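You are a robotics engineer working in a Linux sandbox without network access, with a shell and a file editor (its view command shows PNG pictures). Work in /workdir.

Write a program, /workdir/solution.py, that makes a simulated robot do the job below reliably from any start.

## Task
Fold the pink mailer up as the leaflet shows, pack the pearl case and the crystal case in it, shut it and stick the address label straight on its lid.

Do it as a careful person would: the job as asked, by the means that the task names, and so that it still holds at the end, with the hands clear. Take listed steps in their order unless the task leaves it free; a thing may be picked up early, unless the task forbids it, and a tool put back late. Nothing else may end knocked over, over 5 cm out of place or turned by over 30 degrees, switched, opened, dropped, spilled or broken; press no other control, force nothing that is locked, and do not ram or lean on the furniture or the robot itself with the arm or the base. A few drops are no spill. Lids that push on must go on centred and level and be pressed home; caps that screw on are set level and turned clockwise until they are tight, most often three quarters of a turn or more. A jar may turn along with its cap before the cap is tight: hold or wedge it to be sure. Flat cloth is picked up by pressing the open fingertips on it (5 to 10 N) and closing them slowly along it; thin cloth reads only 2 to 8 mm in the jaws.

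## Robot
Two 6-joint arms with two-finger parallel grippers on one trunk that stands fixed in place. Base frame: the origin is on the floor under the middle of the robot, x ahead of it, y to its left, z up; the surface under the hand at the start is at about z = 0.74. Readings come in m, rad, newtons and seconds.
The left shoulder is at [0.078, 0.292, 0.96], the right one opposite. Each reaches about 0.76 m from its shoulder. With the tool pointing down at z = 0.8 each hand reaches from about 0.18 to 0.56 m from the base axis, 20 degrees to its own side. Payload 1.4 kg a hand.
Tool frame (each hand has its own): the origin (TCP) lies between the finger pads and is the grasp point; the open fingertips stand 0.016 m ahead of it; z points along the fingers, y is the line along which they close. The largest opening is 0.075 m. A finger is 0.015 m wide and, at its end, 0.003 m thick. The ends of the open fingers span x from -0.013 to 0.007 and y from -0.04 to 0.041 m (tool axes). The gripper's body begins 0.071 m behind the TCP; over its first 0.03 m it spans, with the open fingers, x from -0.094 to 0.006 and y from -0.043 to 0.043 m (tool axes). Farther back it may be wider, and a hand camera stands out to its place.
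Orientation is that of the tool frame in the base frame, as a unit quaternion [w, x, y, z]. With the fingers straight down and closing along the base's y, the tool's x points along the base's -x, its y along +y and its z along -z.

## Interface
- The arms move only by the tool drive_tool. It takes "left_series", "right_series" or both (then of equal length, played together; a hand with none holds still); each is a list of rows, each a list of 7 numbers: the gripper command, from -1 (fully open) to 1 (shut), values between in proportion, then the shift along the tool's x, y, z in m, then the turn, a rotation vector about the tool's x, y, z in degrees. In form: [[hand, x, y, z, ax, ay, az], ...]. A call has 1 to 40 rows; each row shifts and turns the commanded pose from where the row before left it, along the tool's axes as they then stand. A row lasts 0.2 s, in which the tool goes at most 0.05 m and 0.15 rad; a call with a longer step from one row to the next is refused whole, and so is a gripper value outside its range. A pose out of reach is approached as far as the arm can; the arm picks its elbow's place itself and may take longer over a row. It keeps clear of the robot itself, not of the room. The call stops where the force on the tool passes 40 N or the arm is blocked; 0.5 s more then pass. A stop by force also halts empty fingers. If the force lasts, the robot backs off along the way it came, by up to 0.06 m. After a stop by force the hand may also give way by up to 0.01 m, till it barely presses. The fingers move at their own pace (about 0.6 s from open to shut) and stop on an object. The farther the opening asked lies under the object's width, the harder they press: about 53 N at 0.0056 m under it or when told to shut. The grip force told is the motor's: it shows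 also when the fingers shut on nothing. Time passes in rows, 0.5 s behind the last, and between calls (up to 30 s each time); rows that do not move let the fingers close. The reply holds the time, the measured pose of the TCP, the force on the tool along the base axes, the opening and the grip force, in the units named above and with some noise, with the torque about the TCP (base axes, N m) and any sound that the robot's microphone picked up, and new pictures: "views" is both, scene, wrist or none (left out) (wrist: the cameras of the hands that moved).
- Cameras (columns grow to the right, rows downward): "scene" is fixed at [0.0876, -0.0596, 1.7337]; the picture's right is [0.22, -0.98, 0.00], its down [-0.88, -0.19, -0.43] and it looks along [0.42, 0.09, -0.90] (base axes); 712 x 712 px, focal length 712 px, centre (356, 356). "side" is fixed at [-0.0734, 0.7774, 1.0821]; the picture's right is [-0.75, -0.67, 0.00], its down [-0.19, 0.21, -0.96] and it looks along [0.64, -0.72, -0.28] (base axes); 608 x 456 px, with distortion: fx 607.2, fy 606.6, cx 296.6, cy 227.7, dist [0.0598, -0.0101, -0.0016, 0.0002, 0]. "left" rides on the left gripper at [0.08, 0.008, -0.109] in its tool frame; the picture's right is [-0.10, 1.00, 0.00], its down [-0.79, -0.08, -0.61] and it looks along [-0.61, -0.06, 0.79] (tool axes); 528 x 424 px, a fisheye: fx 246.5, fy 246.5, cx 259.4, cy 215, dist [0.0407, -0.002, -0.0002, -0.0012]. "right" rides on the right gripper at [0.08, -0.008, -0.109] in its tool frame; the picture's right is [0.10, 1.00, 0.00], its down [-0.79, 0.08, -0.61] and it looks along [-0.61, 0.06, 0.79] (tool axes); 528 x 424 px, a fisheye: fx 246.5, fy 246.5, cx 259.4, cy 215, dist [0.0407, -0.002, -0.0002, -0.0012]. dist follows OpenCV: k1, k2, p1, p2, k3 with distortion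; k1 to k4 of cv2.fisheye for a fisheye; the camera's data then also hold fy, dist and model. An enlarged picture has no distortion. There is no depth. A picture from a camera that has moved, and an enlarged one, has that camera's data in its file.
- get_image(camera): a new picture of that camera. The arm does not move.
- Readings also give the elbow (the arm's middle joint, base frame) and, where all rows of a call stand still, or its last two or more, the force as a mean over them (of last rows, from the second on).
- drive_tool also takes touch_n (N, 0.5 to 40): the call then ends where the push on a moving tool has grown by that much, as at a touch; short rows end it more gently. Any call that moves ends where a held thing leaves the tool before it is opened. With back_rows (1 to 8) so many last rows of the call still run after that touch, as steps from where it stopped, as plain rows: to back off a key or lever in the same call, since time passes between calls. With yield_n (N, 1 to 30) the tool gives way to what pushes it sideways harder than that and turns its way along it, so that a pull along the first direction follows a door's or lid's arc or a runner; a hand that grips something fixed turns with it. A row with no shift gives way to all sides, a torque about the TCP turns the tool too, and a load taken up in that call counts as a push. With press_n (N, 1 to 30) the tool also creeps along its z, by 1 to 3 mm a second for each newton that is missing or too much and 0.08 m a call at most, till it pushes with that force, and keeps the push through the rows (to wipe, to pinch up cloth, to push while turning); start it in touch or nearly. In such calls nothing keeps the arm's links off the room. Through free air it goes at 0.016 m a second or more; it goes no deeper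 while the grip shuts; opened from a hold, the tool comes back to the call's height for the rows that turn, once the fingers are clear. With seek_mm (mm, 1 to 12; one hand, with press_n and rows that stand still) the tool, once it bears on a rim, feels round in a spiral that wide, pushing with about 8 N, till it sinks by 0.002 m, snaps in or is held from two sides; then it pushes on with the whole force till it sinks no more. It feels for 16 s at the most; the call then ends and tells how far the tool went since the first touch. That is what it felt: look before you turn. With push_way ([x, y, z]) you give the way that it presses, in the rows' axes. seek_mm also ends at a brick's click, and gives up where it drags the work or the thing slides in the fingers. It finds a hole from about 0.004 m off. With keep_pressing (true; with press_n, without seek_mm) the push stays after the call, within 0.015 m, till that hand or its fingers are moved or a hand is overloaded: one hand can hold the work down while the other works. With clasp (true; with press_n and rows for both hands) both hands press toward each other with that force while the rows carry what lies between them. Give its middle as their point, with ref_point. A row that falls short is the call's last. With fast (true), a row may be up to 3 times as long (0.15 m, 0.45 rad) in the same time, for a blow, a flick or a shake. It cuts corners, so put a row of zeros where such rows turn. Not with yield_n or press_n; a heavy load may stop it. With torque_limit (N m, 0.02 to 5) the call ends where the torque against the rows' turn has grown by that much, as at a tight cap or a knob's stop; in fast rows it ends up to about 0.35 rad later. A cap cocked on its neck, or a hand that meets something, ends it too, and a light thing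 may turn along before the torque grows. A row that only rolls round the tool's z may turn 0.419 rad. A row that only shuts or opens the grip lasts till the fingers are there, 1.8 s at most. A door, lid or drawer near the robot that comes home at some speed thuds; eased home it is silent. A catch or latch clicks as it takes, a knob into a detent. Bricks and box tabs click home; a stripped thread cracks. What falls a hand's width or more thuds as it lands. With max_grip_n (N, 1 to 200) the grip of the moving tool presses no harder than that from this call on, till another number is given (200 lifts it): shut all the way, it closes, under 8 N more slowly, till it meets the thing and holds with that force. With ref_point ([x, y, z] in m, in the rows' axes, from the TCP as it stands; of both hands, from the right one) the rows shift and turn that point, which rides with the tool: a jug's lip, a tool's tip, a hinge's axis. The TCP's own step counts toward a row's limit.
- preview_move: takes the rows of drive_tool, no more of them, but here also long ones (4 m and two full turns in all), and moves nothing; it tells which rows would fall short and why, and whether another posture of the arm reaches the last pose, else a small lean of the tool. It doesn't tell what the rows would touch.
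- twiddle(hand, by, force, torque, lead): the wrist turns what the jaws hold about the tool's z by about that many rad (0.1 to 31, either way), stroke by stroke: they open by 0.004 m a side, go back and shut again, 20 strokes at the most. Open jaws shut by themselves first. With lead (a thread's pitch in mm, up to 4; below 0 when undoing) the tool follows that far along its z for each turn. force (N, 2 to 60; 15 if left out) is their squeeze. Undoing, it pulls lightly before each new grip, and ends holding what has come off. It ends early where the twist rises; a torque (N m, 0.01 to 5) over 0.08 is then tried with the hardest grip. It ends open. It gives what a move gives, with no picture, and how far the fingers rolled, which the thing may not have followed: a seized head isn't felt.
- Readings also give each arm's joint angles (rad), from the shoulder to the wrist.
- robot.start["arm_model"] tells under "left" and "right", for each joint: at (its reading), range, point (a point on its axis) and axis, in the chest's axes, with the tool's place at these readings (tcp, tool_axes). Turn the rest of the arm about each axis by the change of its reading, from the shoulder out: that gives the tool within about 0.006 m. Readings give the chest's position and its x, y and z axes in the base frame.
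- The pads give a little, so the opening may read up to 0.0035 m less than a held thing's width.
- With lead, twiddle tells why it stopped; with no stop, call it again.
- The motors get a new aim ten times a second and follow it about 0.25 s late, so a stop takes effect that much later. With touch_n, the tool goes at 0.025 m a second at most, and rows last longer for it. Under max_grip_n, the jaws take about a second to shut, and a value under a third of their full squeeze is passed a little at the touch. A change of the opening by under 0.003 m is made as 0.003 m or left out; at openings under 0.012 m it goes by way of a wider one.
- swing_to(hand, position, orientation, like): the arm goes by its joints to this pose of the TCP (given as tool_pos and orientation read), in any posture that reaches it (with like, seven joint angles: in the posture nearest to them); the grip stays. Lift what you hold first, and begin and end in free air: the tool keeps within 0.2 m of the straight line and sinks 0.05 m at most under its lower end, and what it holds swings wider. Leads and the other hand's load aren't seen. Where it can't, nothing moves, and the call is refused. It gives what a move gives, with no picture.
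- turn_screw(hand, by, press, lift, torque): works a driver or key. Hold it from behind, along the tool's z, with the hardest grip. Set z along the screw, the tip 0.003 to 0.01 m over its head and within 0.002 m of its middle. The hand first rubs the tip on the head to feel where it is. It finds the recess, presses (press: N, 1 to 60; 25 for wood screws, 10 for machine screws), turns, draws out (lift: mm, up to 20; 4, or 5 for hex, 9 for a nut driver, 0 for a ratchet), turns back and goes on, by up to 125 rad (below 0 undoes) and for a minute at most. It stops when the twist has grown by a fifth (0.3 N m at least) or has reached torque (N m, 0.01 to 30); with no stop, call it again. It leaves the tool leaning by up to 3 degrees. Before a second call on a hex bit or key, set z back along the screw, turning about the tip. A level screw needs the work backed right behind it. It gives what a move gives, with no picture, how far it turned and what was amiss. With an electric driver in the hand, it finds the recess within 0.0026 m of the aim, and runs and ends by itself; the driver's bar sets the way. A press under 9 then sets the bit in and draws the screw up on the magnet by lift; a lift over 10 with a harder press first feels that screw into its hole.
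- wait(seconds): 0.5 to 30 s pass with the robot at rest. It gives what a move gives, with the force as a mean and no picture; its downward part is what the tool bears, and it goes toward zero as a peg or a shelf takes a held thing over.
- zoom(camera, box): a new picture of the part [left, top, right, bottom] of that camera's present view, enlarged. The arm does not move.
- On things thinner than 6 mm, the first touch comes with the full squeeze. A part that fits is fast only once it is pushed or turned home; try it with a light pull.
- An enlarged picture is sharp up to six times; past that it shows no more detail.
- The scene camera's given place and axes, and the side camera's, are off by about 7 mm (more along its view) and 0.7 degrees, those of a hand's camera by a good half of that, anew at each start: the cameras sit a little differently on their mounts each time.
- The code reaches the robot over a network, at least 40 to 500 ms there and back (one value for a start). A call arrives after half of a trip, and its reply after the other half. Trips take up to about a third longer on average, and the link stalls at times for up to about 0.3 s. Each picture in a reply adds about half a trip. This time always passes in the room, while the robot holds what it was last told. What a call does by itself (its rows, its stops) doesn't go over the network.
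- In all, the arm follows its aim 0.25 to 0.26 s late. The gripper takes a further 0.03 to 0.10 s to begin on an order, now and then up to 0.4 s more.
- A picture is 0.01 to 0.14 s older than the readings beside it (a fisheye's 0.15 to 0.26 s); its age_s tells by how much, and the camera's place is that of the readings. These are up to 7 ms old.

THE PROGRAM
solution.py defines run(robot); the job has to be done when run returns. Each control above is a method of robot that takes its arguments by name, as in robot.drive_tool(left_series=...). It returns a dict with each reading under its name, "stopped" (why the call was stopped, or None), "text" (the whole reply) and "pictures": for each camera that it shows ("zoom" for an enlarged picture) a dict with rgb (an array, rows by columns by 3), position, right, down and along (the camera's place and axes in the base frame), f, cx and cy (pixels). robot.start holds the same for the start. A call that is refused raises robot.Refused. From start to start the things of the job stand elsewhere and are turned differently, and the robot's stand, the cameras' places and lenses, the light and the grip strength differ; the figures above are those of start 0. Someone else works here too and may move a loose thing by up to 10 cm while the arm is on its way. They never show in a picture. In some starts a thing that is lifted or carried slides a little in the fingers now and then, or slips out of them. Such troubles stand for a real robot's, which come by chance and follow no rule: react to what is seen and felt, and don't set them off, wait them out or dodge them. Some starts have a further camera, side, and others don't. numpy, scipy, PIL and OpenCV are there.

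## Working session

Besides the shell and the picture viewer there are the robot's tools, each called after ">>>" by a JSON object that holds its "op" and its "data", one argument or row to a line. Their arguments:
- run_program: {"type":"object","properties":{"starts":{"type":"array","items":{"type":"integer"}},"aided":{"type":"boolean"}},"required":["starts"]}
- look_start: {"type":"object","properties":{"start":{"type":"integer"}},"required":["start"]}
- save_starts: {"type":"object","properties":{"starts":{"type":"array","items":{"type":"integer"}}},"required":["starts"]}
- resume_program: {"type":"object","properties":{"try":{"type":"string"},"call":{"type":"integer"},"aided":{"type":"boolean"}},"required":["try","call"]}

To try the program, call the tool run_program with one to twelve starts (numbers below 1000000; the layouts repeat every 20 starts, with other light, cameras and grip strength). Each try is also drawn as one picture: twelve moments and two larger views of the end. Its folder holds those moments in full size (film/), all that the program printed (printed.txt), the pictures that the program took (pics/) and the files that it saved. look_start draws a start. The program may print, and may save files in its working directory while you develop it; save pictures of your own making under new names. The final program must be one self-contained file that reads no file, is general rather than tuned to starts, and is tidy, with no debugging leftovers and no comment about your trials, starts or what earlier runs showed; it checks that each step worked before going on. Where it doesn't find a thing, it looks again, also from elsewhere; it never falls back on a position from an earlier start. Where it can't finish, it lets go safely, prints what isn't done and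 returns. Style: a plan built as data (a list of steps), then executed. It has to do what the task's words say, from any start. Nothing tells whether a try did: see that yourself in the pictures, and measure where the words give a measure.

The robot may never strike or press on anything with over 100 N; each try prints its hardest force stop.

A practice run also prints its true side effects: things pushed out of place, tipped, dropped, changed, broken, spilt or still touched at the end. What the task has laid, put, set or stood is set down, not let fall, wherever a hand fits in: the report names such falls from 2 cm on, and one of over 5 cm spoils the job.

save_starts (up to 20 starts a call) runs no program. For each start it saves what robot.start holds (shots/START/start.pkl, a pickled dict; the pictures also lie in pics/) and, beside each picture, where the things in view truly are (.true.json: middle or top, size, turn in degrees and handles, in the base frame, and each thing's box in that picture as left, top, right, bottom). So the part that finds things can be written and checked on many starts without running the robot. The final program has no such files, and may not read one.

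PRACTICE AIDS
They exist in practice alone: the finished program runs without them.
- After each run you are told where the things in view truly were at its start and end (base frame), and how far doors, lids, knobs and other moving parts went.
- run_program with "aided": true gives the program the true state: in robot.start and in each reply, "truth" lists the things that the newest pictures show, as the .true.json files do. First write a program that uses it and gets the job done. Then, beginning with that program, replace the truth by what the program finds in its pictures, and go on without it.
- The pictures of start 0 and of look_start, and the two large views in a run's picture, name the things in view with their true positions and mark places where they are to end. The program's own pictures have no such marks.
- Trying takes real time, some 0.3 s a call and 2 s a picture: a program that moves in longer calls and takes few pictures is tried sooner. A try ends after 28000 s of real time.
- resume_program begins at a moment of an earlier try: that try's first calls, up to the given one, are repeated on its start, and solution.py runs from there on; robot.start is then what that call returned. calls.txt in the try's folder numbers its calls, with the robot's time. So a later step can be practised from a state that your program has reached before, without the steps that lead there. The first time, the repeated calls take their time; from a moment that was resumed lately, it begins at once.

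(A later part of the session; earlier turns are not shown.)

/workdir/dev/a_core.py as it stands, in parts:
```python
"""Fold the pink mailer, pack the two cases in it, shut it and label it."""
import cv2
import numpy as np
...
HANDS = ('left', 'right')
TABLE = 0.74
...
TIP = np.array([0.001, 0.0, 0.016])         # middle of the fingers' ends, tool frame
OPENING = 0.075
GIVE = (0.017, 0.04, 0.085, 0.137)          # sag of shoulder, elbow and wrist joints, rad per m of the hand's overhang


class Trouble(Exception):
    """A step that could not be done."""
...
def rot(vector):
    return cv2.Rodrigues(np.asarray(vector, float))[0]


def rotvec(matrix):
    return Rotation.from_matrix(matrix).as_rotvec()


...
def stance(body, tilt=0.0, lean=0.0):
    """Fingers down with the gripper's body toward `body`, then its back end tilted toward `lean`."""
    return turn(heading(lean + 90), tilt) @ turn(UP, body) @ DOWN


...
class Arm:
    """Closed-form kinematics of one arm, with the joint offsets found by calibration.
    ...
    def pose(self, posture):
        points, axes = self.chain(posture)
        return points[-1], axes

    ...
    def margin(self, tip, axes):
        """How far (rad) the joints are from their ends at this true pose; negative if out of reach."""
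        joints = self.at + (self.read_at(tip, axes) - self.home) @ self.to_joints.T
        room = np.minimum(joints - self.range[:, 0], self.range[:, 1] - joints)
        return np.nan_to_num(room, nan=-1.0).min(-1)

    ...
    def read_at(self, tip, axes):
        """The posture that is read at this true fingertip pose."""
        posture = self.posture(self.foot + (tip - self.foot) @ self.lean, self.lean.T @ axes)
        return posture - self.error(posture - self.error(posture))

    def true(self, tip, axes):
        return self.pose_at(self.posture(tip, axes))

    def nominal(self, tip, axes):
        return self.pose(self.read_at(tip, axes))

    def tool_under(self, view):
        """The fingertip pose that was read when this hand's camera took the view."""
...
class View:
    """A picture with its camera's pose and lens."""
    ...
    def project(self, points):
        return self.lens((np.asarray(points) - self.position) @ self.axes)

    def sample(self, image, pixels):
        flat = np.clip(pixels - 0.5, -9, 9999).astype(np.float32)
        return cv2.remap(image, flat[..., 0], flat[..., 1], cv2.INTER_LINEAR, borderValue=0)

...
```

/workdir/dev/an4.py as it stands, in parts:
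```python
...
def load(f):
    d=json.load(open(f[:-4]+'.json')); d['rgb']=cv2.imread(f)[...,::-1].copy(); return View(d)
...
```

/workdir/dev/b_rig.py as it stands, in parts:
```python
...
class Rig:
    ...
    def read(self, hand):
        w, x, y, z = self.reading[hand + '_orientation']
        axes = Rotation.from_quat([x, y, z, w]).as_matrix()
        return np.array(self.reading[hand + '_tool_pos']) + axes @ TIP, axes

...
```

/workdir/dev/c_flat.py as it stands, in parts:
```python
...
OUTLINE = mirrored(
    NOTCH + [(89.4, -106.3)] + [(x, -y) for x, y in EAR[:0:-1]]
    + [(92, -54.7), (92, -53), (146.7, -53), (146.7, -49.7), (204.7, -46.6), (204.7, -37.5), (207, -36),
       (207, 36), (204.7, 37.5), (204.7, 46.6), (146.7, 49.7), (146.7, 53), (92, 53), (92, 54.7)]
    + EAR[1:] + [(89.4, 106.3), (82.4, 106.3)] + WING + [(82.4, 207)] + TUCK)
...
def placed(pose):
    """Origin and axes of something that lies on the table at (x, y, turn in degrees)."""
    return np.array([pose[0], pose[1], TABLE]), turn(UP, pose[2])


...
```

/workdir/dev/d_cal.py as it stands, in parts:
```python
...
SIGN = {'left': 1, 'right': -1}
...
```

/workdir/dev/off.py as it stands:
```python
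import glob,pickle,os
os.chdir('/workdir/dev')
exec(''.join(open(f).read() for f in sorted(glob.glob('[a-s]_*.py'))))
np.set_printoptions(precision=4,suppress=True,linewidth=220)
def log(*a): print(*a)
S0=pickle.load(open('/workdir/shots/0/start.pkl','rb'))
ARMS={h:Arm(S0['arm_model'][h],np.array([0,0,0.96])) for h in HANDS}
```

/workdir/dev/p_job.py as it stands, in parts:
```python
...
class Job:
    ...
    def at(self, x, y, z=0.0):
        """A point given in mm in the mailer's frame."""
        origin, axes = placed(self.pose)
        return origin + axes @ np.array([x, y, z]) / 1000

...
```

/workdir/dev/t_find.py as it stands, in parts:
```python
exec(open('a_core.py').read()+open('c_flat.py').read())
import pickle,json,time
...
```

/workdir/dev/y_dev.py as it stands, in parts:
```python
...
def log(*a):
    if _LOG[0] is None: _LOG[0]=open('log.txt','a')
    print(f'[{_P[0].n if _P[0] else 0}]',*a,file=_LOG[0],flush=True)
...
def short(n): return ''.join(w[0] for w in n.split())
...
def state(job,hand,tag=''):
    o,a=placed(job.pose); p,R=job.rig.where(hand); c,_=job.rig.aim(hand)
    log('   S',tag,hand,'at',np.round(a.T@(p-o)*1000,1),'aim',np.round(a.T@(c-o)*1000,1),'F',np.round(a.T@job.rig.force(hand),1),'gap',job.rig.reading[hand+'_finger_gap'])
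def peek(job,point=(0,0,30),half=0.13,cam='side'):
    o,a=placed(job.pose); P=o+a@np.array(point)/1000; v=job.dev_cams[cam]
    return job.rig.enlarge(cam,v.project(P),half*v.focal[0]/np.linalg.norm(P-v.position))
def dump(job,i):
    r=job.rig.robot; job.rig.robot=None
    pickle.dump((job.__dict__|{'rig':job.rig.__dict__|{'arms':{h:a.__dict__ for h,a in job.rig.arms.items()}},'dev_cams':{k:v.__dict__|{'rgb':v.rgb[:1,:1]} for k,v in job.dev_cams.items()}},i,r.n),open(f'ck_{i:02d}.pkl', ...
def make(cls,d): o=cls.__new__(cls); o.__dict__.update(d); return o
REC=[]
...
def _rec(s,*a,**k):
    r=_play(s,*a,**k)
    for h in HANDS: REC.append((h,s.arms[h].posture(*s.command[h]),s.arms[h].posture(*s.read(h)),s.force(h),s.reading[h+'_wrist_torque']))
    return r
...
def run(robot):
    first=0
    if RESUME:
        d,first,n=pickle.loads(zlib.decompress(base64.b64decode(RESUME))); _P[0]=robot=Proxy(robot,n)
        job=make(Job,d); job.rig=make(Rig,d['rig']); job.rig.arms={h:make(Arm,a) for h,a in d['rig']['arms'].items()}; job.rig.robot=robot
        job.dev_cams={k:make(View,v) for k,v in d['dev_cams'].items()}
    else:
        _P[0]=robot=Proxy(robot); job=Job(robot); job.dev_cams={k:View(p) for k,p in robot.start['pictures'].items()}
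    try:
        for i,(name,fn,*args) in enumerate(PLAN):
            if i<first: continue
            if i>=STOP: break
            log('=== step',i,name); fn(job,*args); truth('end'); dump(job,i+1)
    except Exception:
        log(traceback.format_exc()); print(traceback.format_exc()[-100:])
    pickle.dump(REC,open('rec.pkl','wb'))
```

View /workdir/start0/pics/000_scene.png

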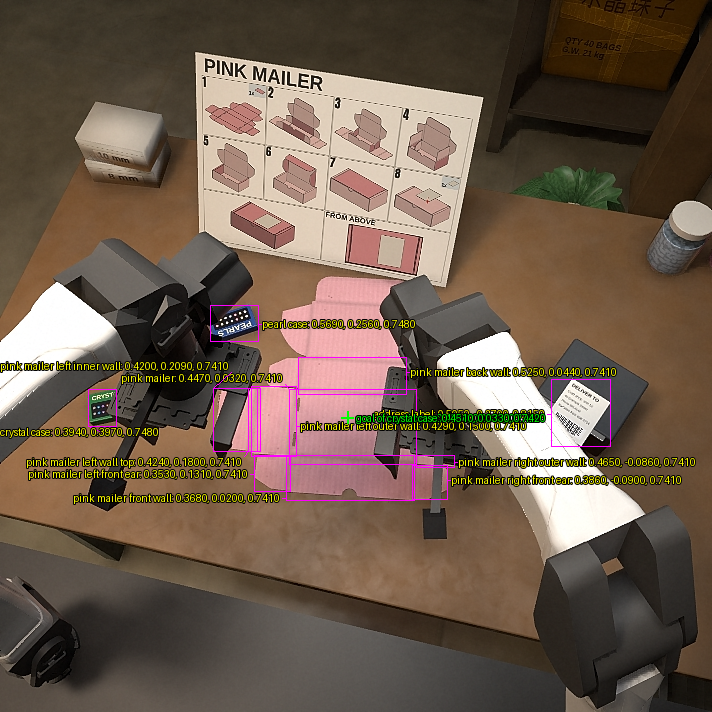

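View /workdir/start0/pics/000_side.png

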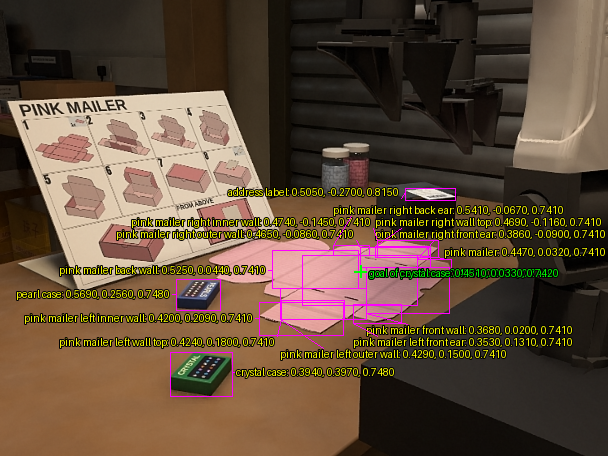

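View /workdir/view/leaf.png

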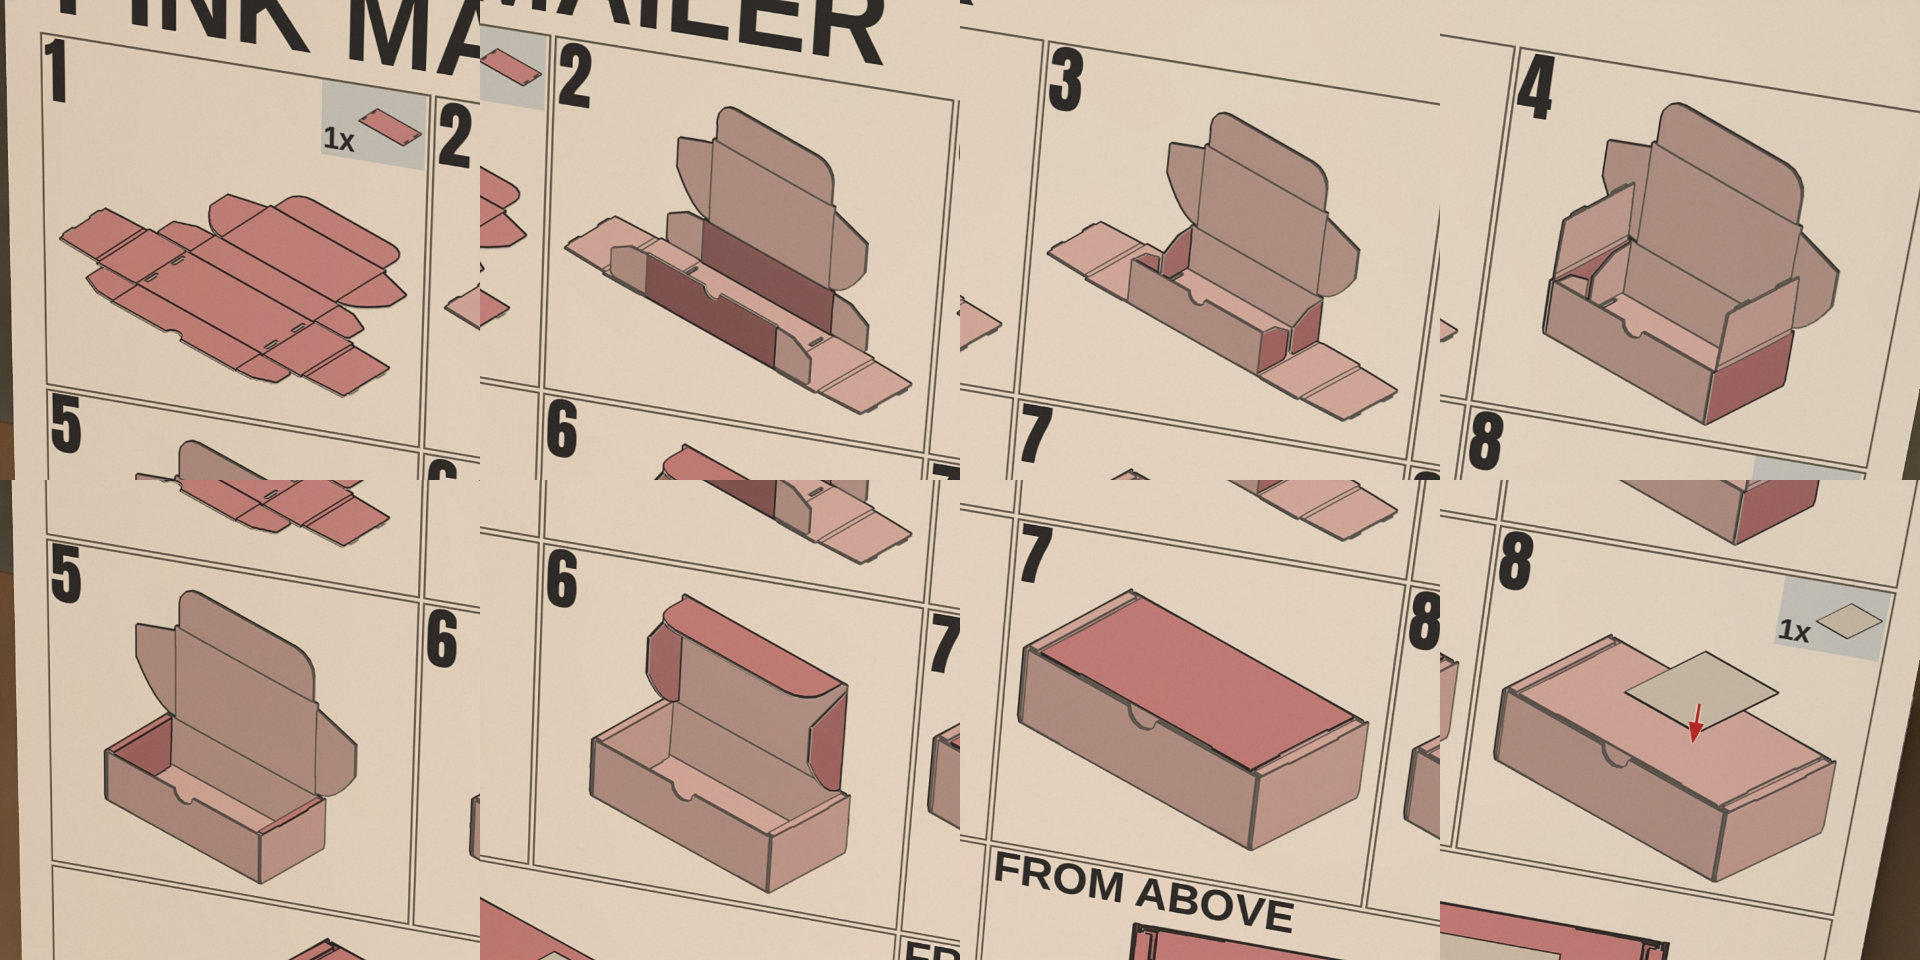

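View /workdir/view/blank.png

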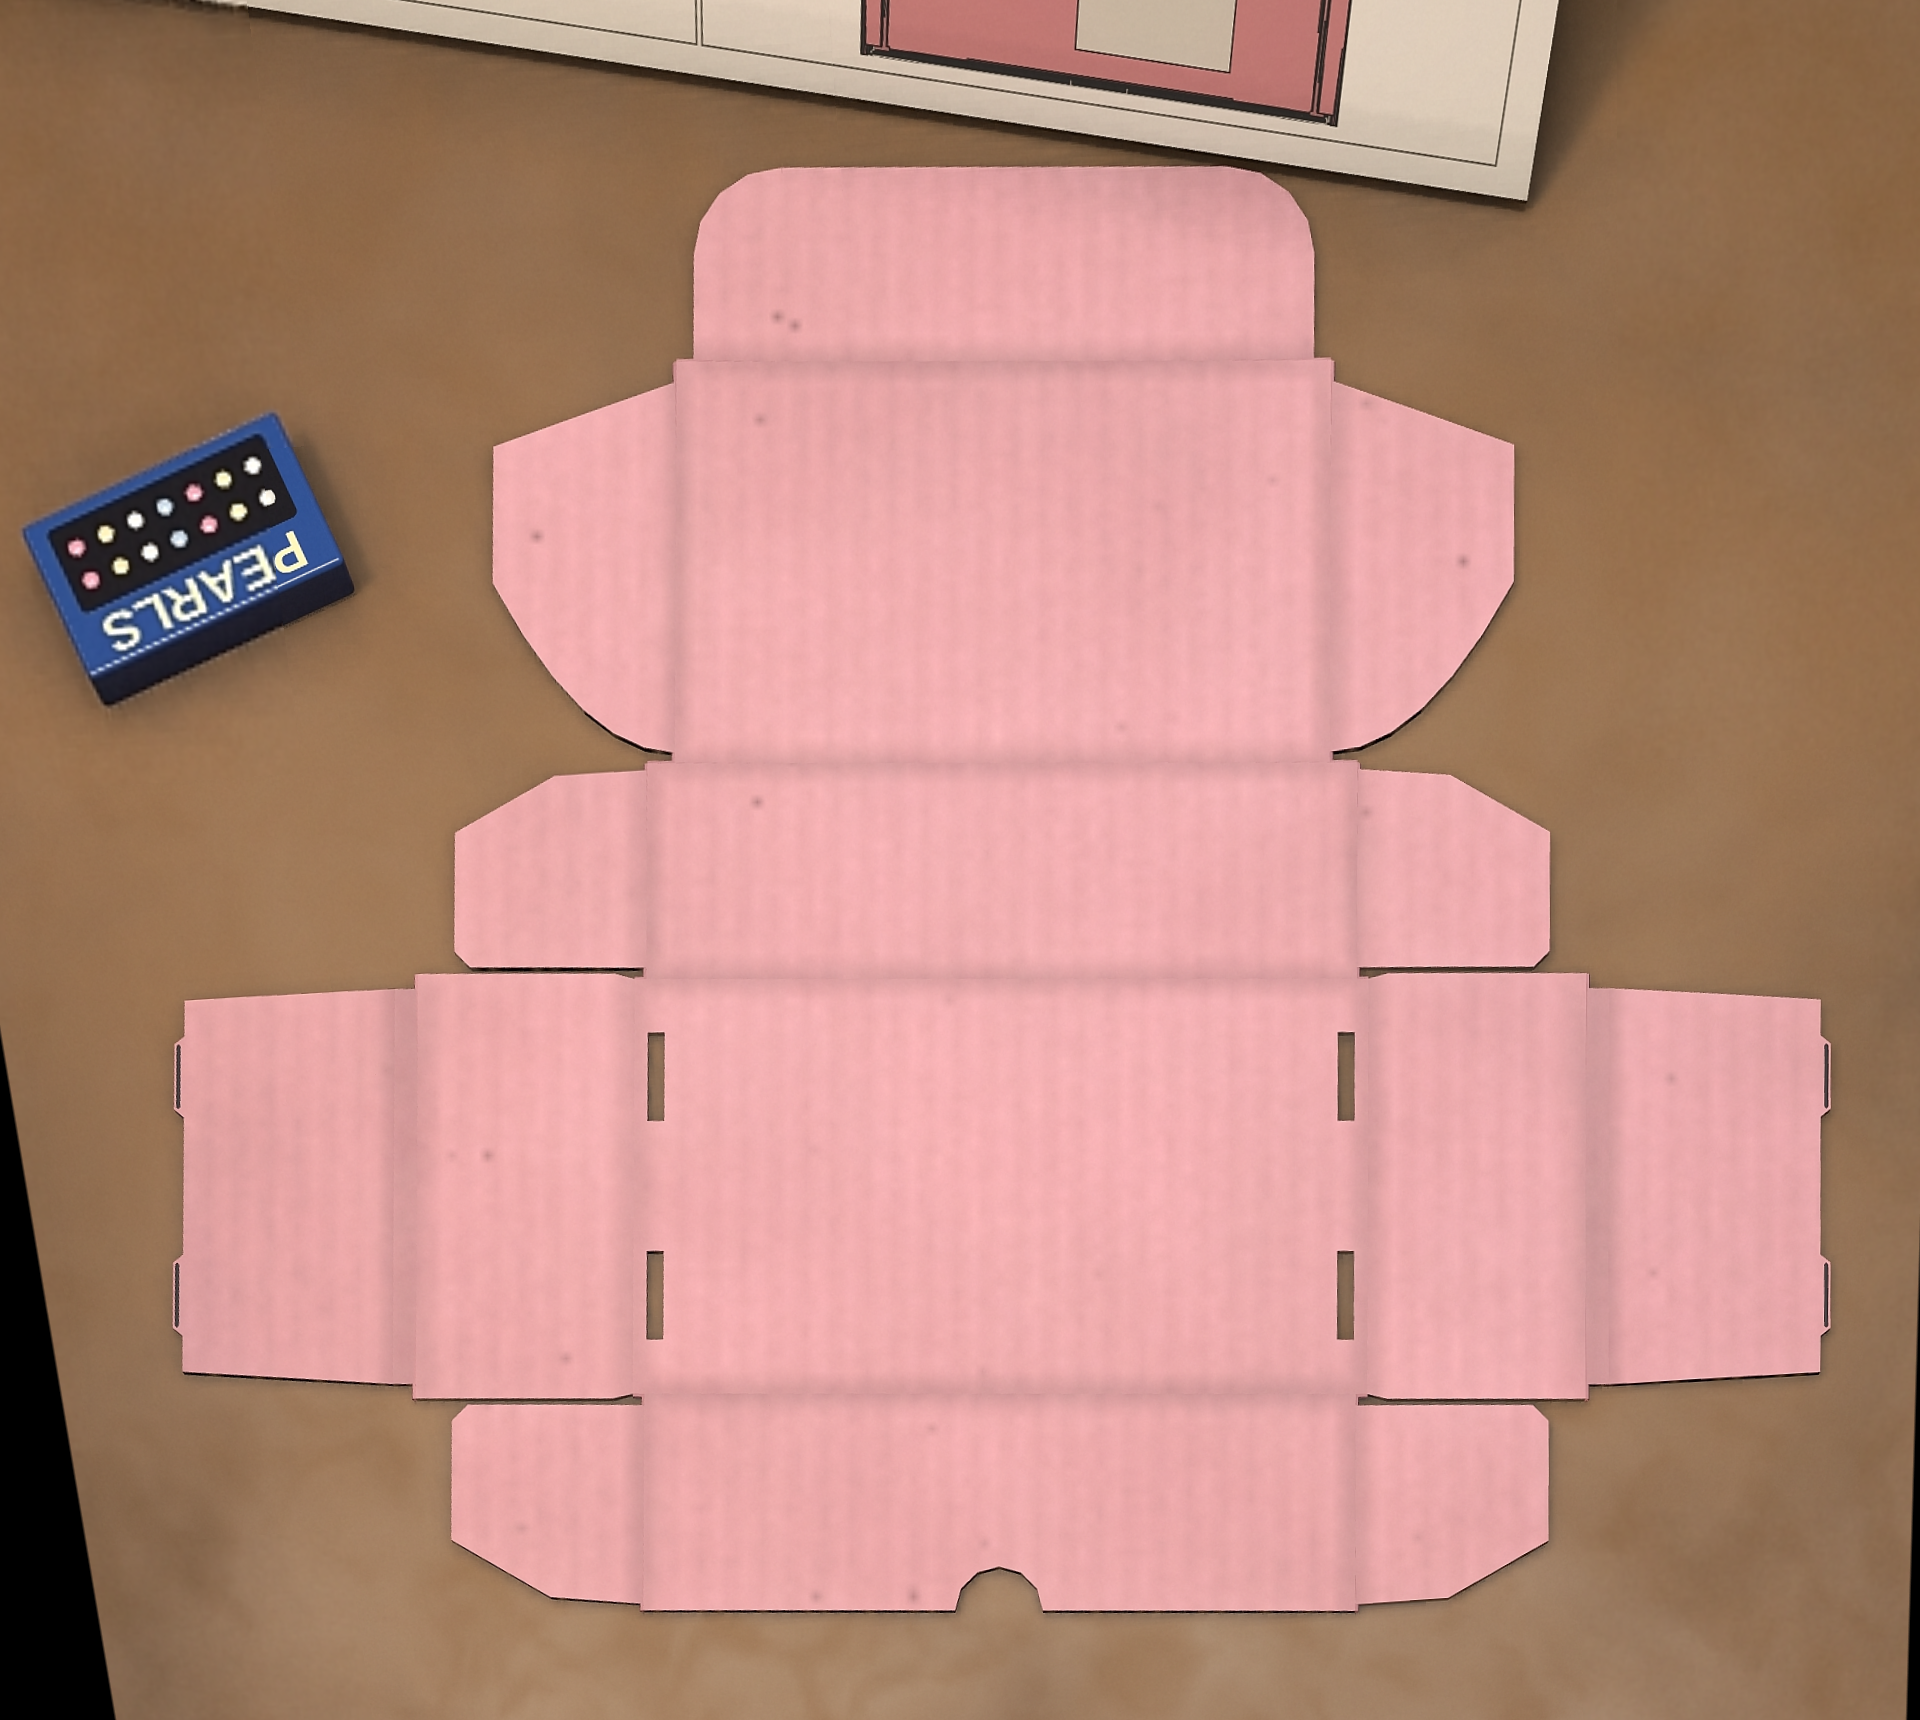

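```bash
cd /workdir; python3 -c "
import json
for t in json.load(open('shots/15/pics/000_scene.true.json')) if True else []:
    print(t)
" 2>&1 | cut -c1-420 | head -30; ls shots/15 shots/15/pics
```

```text
time_s
things
shots/15:
pics
start.pkl

shots/15/pics:
000_left.json
000_left.png
000_left.true.json
000_right.json
000_right.png
000_right.true.json
000_scene.json
000_scene.png
000_scene.true.json
000_side.json
000_side.png
000_side.true.json
```

```bash
cd /workdir/dev; cat > t_lay.py <<'E'
import pickle,json,sys
exec(open('a_core.py').read()); exec(open('c_flat.py').read())
ims=[]
for L in range(20):
    S=pickle.load(open(f'../shots/{L}/start.pkl','rb')); v=View(S['pictures']['scene'])
    px=0.003; xs=np.arange(0.85,-0.02,-px); ys=np.arange(0.58,-0.58,-px)
    g=np.stack(np.broadcast_arrays(xs[:,None],ys[None],TABLE),-1)
    im=np.ascontiguousarray(v.sample(v.rgb,v.project(g))[...,::-1])
    T={}
    for c in S['pictures']:
        for t in json.load(open(f'../shots/{L}/pics/000_{c}.true.json'))['things']: T[t['name']]=t
    m=T['pink mailer']; P=lambda p:np.round(np.c_[(0.58-p[:,1])/px,(0.85-p[:,0])/px]).astype(np.int32)
    o,a=placed([*m['centre'][:2],m['yaw']]); cv2.polylines(im,[P(o[:2]+OUTLINE@a[:2,:2].T)],True,(255,0,255),1)
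    for n,c in(('pearl case',(255,200,0)),('crystal case',(0,255,0)),('address label',(0,255,255))):
        if n in T: cv2.circle(im,tuple(int(i) for i in P(np.array([T[n]['centre']]))[0]),12,c,1)
    for x in(0.17,0.38): cv2.line(im,(0,int((0.85-x)/px)),(400,int((0.85-x)/px)),(200,200,200),1)
    cv2.putText(im,str(L),(4,20),0,0.7,(0,255,255),2); ims.append(im)
cv2.imwrite('../view/m.png',np.vstack([np.hstack(ims[i:i+5]) for i in range(0,20,5)]))
E
python3 t_lay.py
```

```text
(no output)
```

View /workdir/view/m.png

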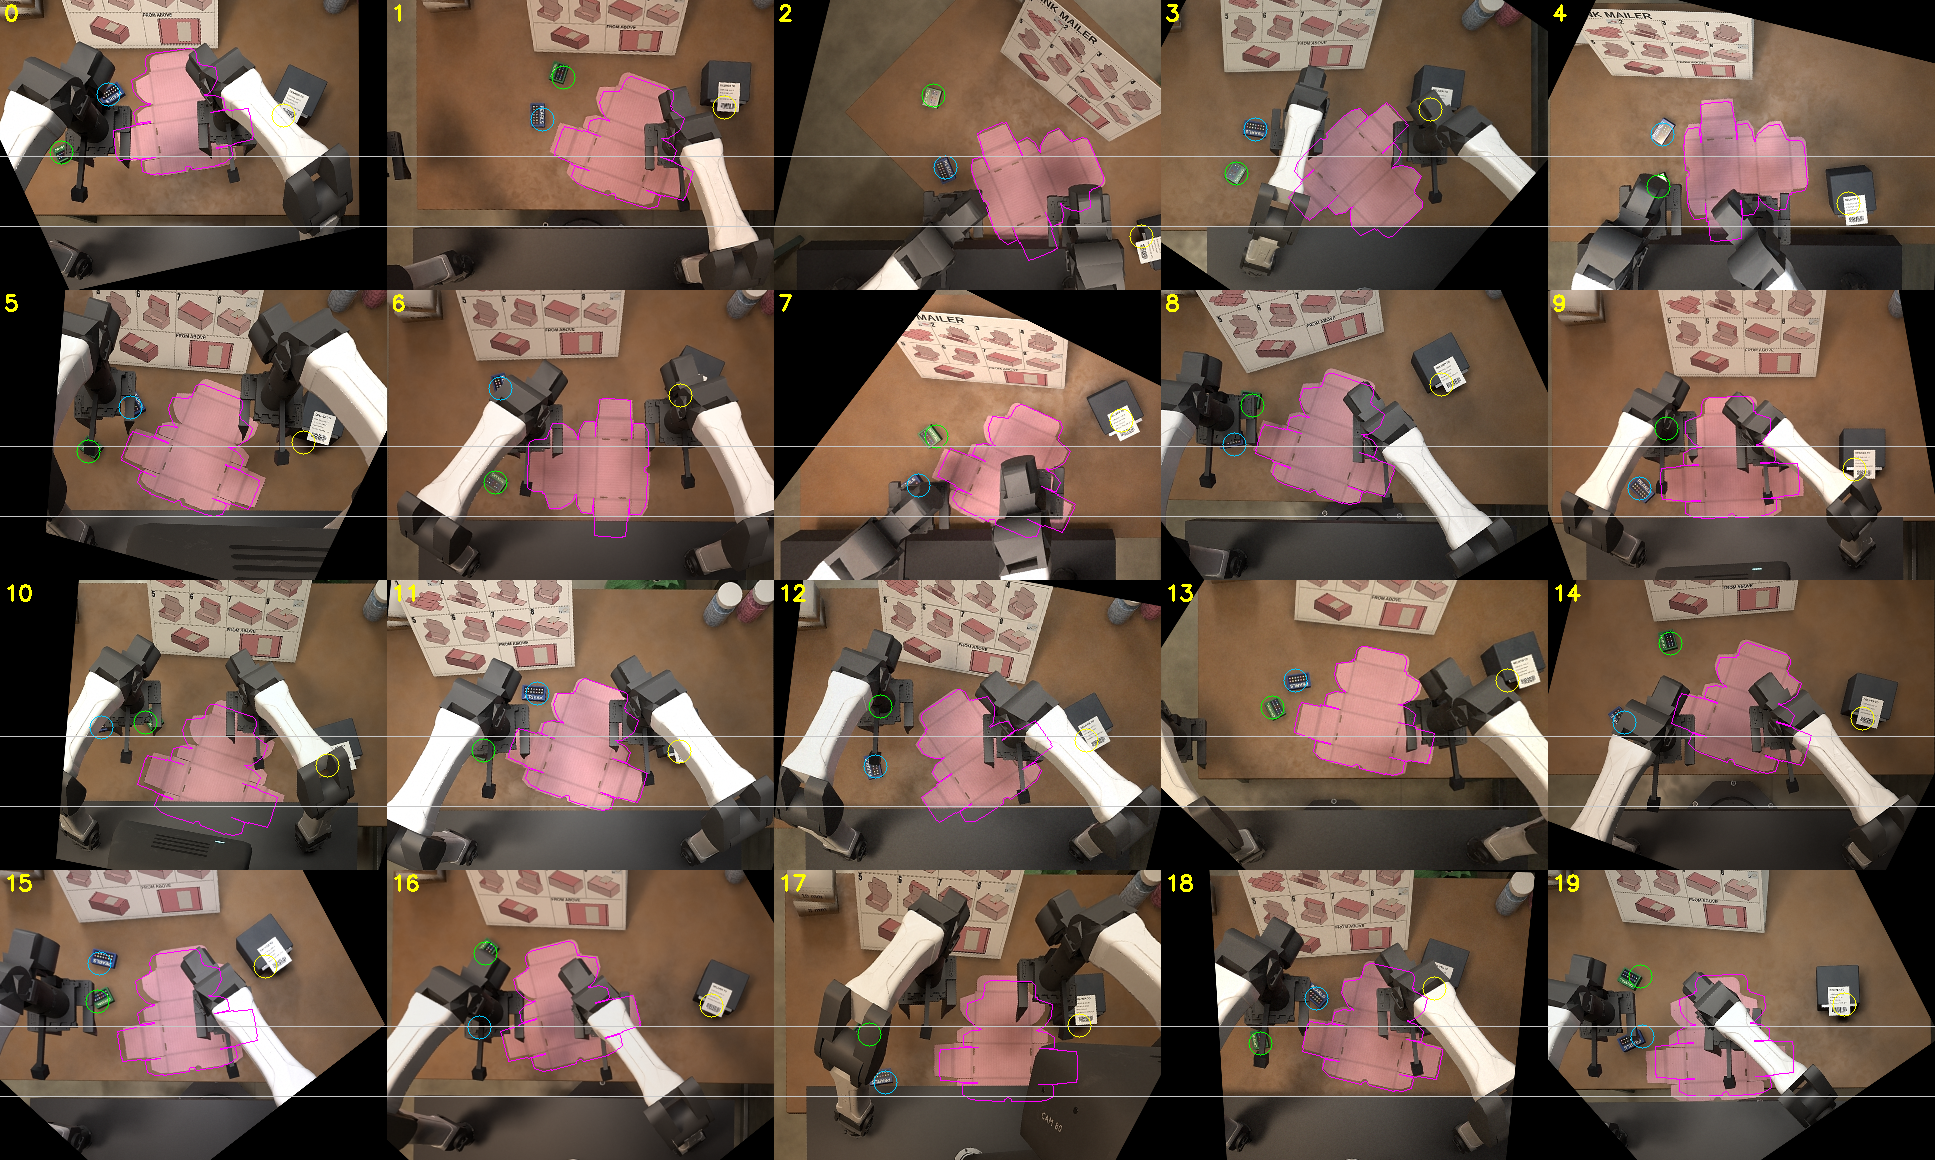

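```bash
cd /workdir/dev; cat > t_fr.py <<'E'
import pickle,glob,numpy as np
exec(open('a_core.py').read())
S=pickle.load(open('../shots/15/start.pkl','rb'))
np.set_printoptions(precision=2,suppress=True,linewidth=200)
A={h:Arm(S['arm_model'][h],np.array([0,0,S['chest position'][2]])) for h in HANDS}
print(A['left'].range.round(2).tolist(),A['left'].lengths,A['left'].hand)
for run in ('012_start15','011_start14','011_start16'):
  try: R=pickle.load(open(f'../runs/{run}/rec.pkl','rb'))
  except Exception as e: print(run,e); continue
  for h in HANDS:
    r=[x for x in R if x[0]==h]; c=np.array([x[1] for x in r]); m=np.array([x[2] for x in r]); M=A[h].to_joints
    d=np.diff(c,axis=0)@M.T; e=((c-m)@M.T)[1:]; k=np.abs(d).max(1)>0.02
    for j in range(6):
        kk=k&(np.abs(d[:,j])>0.03); X=np.c_[np.ones(kk.sum()),np.sign(d[kk,j])]; b=np.linalg.lstsq(X,e[kk,j],rcond=None)[0]
        print(run[-2:],h[0],j,kk.sum(),np.degrees(b),'res',np.degrees(np.std(e[kk,j]-X@b)).round(2),end=' | ')
    print()
  break
E
python3 t_fr.py; W=260 ./lg 020 | tail -14
```

```text
[[-2.58, 3.02], [-1.54, 2.06], [0.03, 3.05], [-1.54, 1.54], [0.03, 3.11], [-2.06, 2.06]] [0.02 0.26 0.25 0.07] [ 0.05 -0.    0.18]
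012_start15 [Errno 2] No such file or directory: '../runs/012_start15/rec.pkl'
011_start14 [Errno 2] No such file or directory: '../runs/011_start14/rec.pkl'
011_start16 [Errno 2] No such file or directory: '../runs/011_start16/rec.pkl'
[58]    T end ([0.347, 0.018, 0.741], -81.0, 0) fw=9
[58] === step 2 pin
[59]   !! ["left hand out of reach, approached as far as the arm can: row 8 (row 8: the arm would meet the robot's body; short by 0.006 m and 0.105 rad)"] None
[59] Traceback (most recent call last):
  File "solution.py", line 659, in run
    log('=== step',i,name); fn(job,*args); truth('end'); dump(job,i+1)
                            ~~^^^^^^^^^^^
  File "solution.py", line 681, in pin
    rig.travel({'left':(job.at(-60,-125,60),job.stance(-90,35,180),0)})
    ~~~~~~~~~~^^^^^^^^^^^^^^^^^^^^^^^^^^^^^^^^^^^^^^^^^^^^^^^^^^^^^^^^^
  File "solution.py", line 306, in travel
    raise Trouble(f'a hand was held up on its way: {stop}')
<run_path>.Trouble: a hand was held up on its way: fell short
```

```bash
cd /workdir/dev; ls ../runs/*/rec.pkl; W=260 ./lg 020 | grep ' S ' | head -12; cat an8.py | head -30
```

```text
../runs/017_start15/rec.pkl
../runs/018_start15/rec.pkl
../runs/019_start15/rec.pkl
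../runs/020_start15/rec.pkl
../runs/021_start15/rec.pkl
../runs/022_start15/rec.pkl
../runs/023_start15/rec.pkl
../runs/024_start15/rec.pkl
../runs/025_start15/rec.pkl
[51]    S above rear [ -40.2 -110.2    4.5] front [-40.4 -38.2   5.9] F [ 0.1 -0.1  0.2] Tx -0.01 grip 0.1 0.0 [0.354, 0.019, 0.741] 0
[52]    S down rear [ -41.3 -110.5   -2.7] front [-41.7 -38.7  -1.2] F [ 1.6 -1.  26. ] Tx -0.05 grip 0.0 0.0 [0.354, 0.019, 0.741] 0
[53]    S shut rear [ -41.7 -108.1   -2.6] front [-42.  -42.8  -1. ] F [ 2.  -1.7 24.7] Tx -0.05 grip 8.9 0.2 [0.352, 0.018, 0.741] 0
[54]    S 10 rear [ -42.6 -107.     8. ] front [-43.  -43.2  -1.4] F [ 2.4 -3.5 26.2] Tx 0.97 grip 13.6 11.8 [0.352, 0.018, 0.741] 0
[55]    S 20 rear [ -42.6 -104.1   19.2] front [-42.8 -43.7  -1.1] F [ 2.7  0.4 24.4] Tx 0.87 grip 8.6 24.5 [0.352, 0.018, 0.741] 0
[56]    S 30 rear [-40.4 -91.5  24.6] front [-41.  -47.7   0.8] F [ 4.   7.1 23.5] Tx 0.81 grip 0.1 8.9 [0.35, 0.018, 0.741] 0
[57]    S open rear [ -39.8 -111.1   38.1] front [-41.9 -47.8  -0.3] F [ 4.7  2.7 21.3] Tx 0.71 grip 0.0 8.9 [0.347, 0.018, 0.741] 0
[58]    S up rear [ -38.6 -105.    79.4] front [-38.9 -39.5  43.1] F [1.1 0.8 0.6] Tx -0.01 grip 0.0 8.9 [0.347, 0.018, 0.741] 0
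exec(open('/workdir/dev/off.py').read())
D=[pickle.load(open(f,'rb')) for f in sorted(glob.glob('/workdir/runs/011_*/cal.pkl'))]
for model,stated,sights,nails,pose in D:
    arms={h:Arm(model[h],np.array([0,0,0.96])) for h in HANDS}
    for h in HANDS: arms[h].stated=arms[h].mount=stated[h]
    data={h:[np.array(c) for c in zip(*[s[1:] for s in sights if s[0]==h])] for h in HANDS}
    def unpack(x):
        for i,h in enumerate(HANDS):
            a,o=arms[h],x[14*i:14*i+14]; a.offsets=o[:6]; a.mount=(a.stated[0]+o[6:9],rot(o[9:12])@a.stated[1]); a.lean=rot([o[12],o[13]-0.019,0])
        return pose+x[28:31]*[1,1,57.3]
    sp=np.r_[np.tile([0.03,0.03,0.03,0.06,0.05,0.08]+[0.005]*3+[0.005]*3+[0.005,0.008],2),0.02,0.02,0.03,0.01]
    def mis(x):
        o,a=placed(unpack(x)); e=[]
        for h in HANDS:
            A=arms[h]; g,pos,cam=data[h]; tip,tool=A.pose_at(g); seen=a@cam@A.mount[1].T
            e.append(np.c_[(o+(1+x[31])*pos@a.T-seen@A.mount[0]-tip)/0.0006,rotvec(seen@tool.transpose(0,2,1))/0.002])
        return np.r_[np.vstack(e).ravel(),x/sp]
    f=least_squares(mis,np.zeros(32),loss='soft_l1',f_scale=1.5,x_scale=0.01); r=f.fun[:-32].reshape(-1,6); print(unpack(f.x),'scale',f.x[31],np.median(np.abs(r),0)*1.48*[.6,.6,.6,.115,.115,.115])
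    for i,h in enumerate(HANDS):
        A=arms[h]; print('  ',np.degrees(A.offsets).round(2),(f.x[14*i+6:14*i+9]*1000).round(1),np.degrees(f.x[14*i+9:14*i+14]).round(2))
        # intersect nail rays with plane z = NAIL z
        out=[]
        for corner,ray in nails[h]:
            d=A.mount[1]@ray; p=A.mount[0]+d*(corner[2]-A.mount[0][2])/d[2]; out.append((corner[1],*(p-corner)[:2]))
        out=np.array(out)*1000; k=np.polyfit(out[:,0],out[:,2],1); res=out[:,2]-np.polyval(k,out[:,0])
        print('     nails dx',np.median(out[:,1]).round(2),out[:,1].std().round(2),'dy slope,off',k.round(3),res.std().round(2), {float(round(a)):round(float(np.median(out[np.abs(out[:,0]-a)<3,2])),2) for a in (-39,-31,-21,-11,0,11,21,31,39) if (np.abs(out[:,0]-a)<3).any()})
```

```bash
cd /workdir/dev; python3 - <<'E'
s=open('a_core.py').read()
s=s.replace("""GIVE = (0.017, 0.04, 0.085, 0.137)          # sag of shoulder, elbow and wrist joints, rad per m of the hand's overhang
""","""GIVE = (0.017, 0.04, 0.085, 0.137)          # sag of shoulder, elbow and wrist joints, rad per m of the hand's overhang
SERVO = 1 / np.array([300, 300, 300, 16, 16, 10])                   # how far a joint's reading gives, rad per N m
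FLEX = np.array([0.0017, 0.0017, 0.004, 0.0085, 0.0137, 0.0137])    # and how far it gives unread
""")
s=s.replace('''    def true(self, tip, axes):
''','''    def give(self, posture, push, softness):
        """How far the posture gives when the fingertip pushes with this force."""
        slopes = (self.pose(posture + 1e-5 * np.eye(6))[0] - self.pose(posture)[0]) / 1e-5
        to_posture = np.linalg.inv(self.to_joints)
        return to_posture @ (softness * (to_posture.T @ slopes @ push))

    def true(self, tip, axes):
''')
s=s.replace('''    def nominal(self, tip, axes):
        return self.pose(self.read_at(tip, axes))

''','')
open('a_core.py','w').write(s)
E
cat > b_rig.py <<'E'


# ---------------------------------------------------------------- moving the arms

Aim = namedtuple('Aim', 'tip axes gap push', defaults=(None,) * 4)
FREE = np.zeros(3)


class Rig:
    """Moves the fingertips through true poses and keeps track of the commands."""

    def __init__(self, robot):
        self.robot = robot
        self.reading = {}
        self.note(robot.start)
        chest = np.array([0.0, 0.0, robot.start['chest position'][2]])
        self.arms = {h: Arm(robot.start['arm_model'][h], chest) for h in HANDS}
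        self.aim, self.command, self.trim = {}, {}, {}
        for h, arm in self.arms.items():
            view, (tip, axes) = View(robot.start['pictures'][h]), self.read(h)
            arm.stated = arm.mount = (axes.T @ (view.position - tip), axes.T @ view.axes)
            self.restart(h, self.gap(h))

    def note(self, reply):
        self.reading.update({k: v for k, v in reply.items() if k != 'pictures'})
        return reply

    def restart(self, hand, gap):
        """Take the hand's present pose as its aim, as the robot does after a stop."""
        self.command[hand], self.trim[hand] = self.read(hand), np.zeros(6)
        self.aim[hand] = Aim(*self.where(hand), gap, FREE)

    def read(self, hand):
        w, x, y, z = self.reading[hand + '_orientation']
        axes = Rotation.from_quat([x, y, z, w]).as_matrix()
        return np.array(self.reading[hand + '_tool_pos']) + axes @ TIP, axes

    def where(self, hand):
        return self.arms[hand].true(*self.read(hand))

    def gap(self, hand):
        return self.reading[hand + '_finger_gap']

    def force(self, hand):
        return np.array(self.reading[hand + '_ft_force'])

    def sweep(self, frames, step, swing):
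        """One aim a row for each hand that the frames name."""
        hands = [h for h in HANDS if any(h in frame for frame in frames)]
        now = {h: self.aim[h] for h in hands}
        tracks = {h: [] for h in hands}
        for frame in frames:
            goals = {h: Aim(*(old if new is None else new for old, new in zip(now[h], Aim(*frame.get(h, ())))))
                     for h in hands}
            legs = {h: (goal.tip - now[h].tip, rotvec(goal.axes @ now[h].axes.T), goal.push - now[h].push)
                    for h, goal in goals.items()}
            count = int(np.ceil(max([frame.get('rows', 1)] + [
                np.linalg.norm(part) / most - 1e-6
                for leg in legs.values() for part, most in zip(leg, (frame.get('step', step), swing, 6.0))])))
            for h, (shift, spin, rise) in legs.items():
                tracks[h] += [Aim(now[h].tip + shift * t, rot(spin * t) @ now[h].axes, goals[h].gap, now[h].push + rise * t)
                              for t in np.arange(1, count + 1) / count]
            now = goals
        return tracks

    def play(self, frames, step=0.03, swing=0.11, rest=0, **options):
        """Run key frames, each {hand: Aim}; what is None or left out stays as it is. Returns why it stopped early."""
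        tracks = self.sweep(list(frames) + ([{'rows': rest}] if rest else []), step, swing)
        for h, track in tracks.items():
            if self.arms[h].margin(np.array([t.tip for t in track]), np.array([t.axes for t in track])).min() < 0.004:
                raise Trouble(f'a pose lies out of the {h} arm\'s reach')
        for first in range(0, len(next(iter(tracks.values()))), 40):
            series = {h + '_series': self.rows(h, track[first:first + 40]) for h, track in tracks.items()}
            reply = self.note(self.robot.drive_tool(**series, **options))
            for h in tracks:
                if reply['stopped'] or h + ' hand out of reach' in reply['text']:
                    self.restart(h, self.aim[h].gap)
            if reply['stopped'] or 'approached as far as' in reply['text']:
                return reply['stopped'] or 'fell short'
        return None

    def settle(self, *hands, within=0.0006):
        """Make up for what the joints' friction leaves of the last move."""
        for _ in range(3):
            off = [h for h in hands if np.linalg.norm(self.where(h)[0] - self.aim[h].tip) > within]
            if not off:
                return
            for h in off:
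                arm = self.arms[h]
                lag = arm.read_at(*self.aim[h][:2]) - arm.posture(*self.read(h))
                self.trim[h] = np.clip(self.trim[h] + lag, -0.04, 0.04)
            self.play([{h: Aim() for h in off}], rest=2)

    def arc(self, hand, tip, axes):
        """Poses on the way to a pose when all joints turn evenly."""
        arm = self.arms[hand]
        begin, end = arm.posture(*self.aim[hand][:2]), arm.posture(np.asarray(tip, float), axes)
        if np.isnan(end).any():
            raise Trouble(f'a pose lies out of the {hand} arm\'s reach')
        count = int(np.abs(end - begin).max() / 0.09) + 1
        return list(zip(*arm.pose(begin + np.linspace(0, 1, count + 1)[1:, None] * (end - begin))))

    def travel(self, goals, rest=0):
        """Swing hands through free air to their aims."""
        ways = {h: [Aim(*pose, Aim(*goal).gap, FREE) for pose in self.arc(h, *goal[:2])] for h, goal in goals.items()}
        frames = [{h: way[i] for h, way in ways.items() if i < len(way)} for i in range(max(map(len, ways.values())))]
        self.trim.update({h: np.zeros(6) for h in goals})
        stop = self.play(frames, step=0.04, swing=0.12, rest=rest)
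        if stop:
            raise Trouble(f'a hand was held up on its way: {stop}')

    def rows(self, hand, track):
        arm, rows = self.arms[hand], []
        for aim in track:
            posture = arm.read_at(aim.tip, aim.axes)
            tip, axes = arm.pose(posture + self.trim[hand] + arm.give(posture, aim.push, SERVO + FLEX))
            old_tip, old_axes = self.command[hand]
            shift = old_axes.T @ (tip - axes @ TIP - old_tip + old_axes @ TIP)
            grip = np.clip(1 - 2 * aim.gap / OPENING, -1, 1)
            rows.append([float(v) for v in (grip, *shift, *np.degrees(rotvec(old_axes.T @ axes)))])
            self.command[hand], self.aim[hand] = (tip, axes), aim
        return rows

    def picture(self, camera):
        return View(self.robot.get_image(camera=camera)['pictures'][camera])

    def enlarge(self, camera, pixel, half):
        box = [int(round(v)) for v in (*(pixel - half), *(pixel + half))]
        return View(self.robot.zoom(camera=camera, box=box)['pictures']['zoom'])
E
sed -i 's/^import cv2$/from collections import namedtuple\n\nimport cv2/' a_core.py
python3 - <<'E'
s=open('/workdir/dev/y_dev.py').read()
s=s.replace("c,_=job.rig.aim(hand)","c=job.rig.aim[hand].tip")
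s=s.replace("{'arms':{h:a.__dict__ for h,a in job.rig.arms.items()}}","{'arms':{h:a.__dict__ for h,a in job.rig.arms.items()},'aim':{h:tuple(a) for h,a in job.rig.aim.items()}}")
s=s.replace("job.rig.robot=robot\n","job.rig.robot=robot; job.rig.aim={h:Aim(*a) for h,a in job.rig.aim.items()}\n")
s=s.replace("""    for h in HANDS: REC.append((h,s.arms[h].posture(*s.command[h]),s.arms[h].posture(*s.read(h)),s.force(h),s.reading[h+'_wrist_torque']))""",
"""    for h in HANDS: REC.append((h,s.arms[h].posture(*s.command[h]),s.arms[h].posture(*s.read(h)),s.force(h),k.get('rest',0),_P[0].n))""")
s=s.replace("def peek(","""def both(job,tag=''):
    o,a=placed(job.pose); T=_P[0].T; m=T.get('pink mailer'); out=[]
    for h in HANDS:
        p,R=job.rig.where(h); f=lambda v,n=0:','.join(f'{x:.{n}f}' for x in v)
        if np.linalg.norm(p-o)<0.33: out.append(f"{h[0].upper()} {f(a.T@(p-o)*1000)} e {f(a.T@(p-job.rig.aim[h].tip)*1000)} F {f(a.T@job.rig.force(h),1)} g{job.rig.gap(h)*1000:.0f}")
    log(tag,'|',' | '.join(out),'|',m and f"box {f(a.T@(np.array(m['centre'])-o)*1000)} {m['yaw']-job.pose[2]:.0f} t{m['tilt']}",' '.join(f"{short(n)}={t['now']:.0f}" for n,t in sorted(T.items()) if 'now' in t and abs(t['now'])>1.5))
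def cheat(job):
    m=_P[0].T['pink mailer']; job.pose=np.array([*m['centre'][:2],m['yaw']])
def peek(""")
open('/workdir/dev/y_dev.py','w').write(s)
E
cat > x6.py <<'E'
def sides(job):
    rig=job.rig; o,A=placed(job.pose); gap=0.06
    def F(x,z,pre,down=0,lean=4,g=gap):
        fr={}
        for h in HANDS:
            s=-SIGN[h]; R=job.stance(0,lean,-90*s); y=R[:,1]*np.sign(R[:,1]@A[:,0])*s
            fr[h]=Aim(job.at(s*x,0,z)-y*g/2,R,g,A@[-s*pre,0,-down])
        return fr
    rig.travel(F(210,40,0)); rig.play([F(209,3,0)],rest=2); both(job,'above'); rig.settle(*HANDS); both(job,'settled')
    rig.play([F(209,0,0,3)],rest=2); both(job,'down')
    rig.play([F(204,0,6,1.5)|{'rows':4}],rest=2); both(job,'in')
    for a in (3,8,15,30,45):
        t=np.radians(a); rig.play([F(92+113*np.cos(t),113*np.sin(t),5 if a<10 else 3)],step=0.005,rest=2); both(job,a)
    for a in (60,75,90):
        t=np.radians(a); rig.play([F(92+100*np.cos(t),min(100*np.sin(t),90),1)],step=0.008,rest=2); both(job,a)
    peek(job,half=0.2)
    rig.play([F(140,90,0)],step=0.01,rest=2); both(job,'back')
    for x,z in((80,90),(60,80),(40,60)):
        rig.play([F(x,z,0,g=0.0)],step=0.01,rest=2); both(job,(x,z))
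    peek(job,half=0.2)
    rig.play([F(90,90,0,g=0),F(150,100,0,g=0)],step=0.01,rest=2); both(job,'back')
PLAN=[('cal',calibrate),('sides',sides)]
E
./bld x6.py
```

```text
built 35654
```

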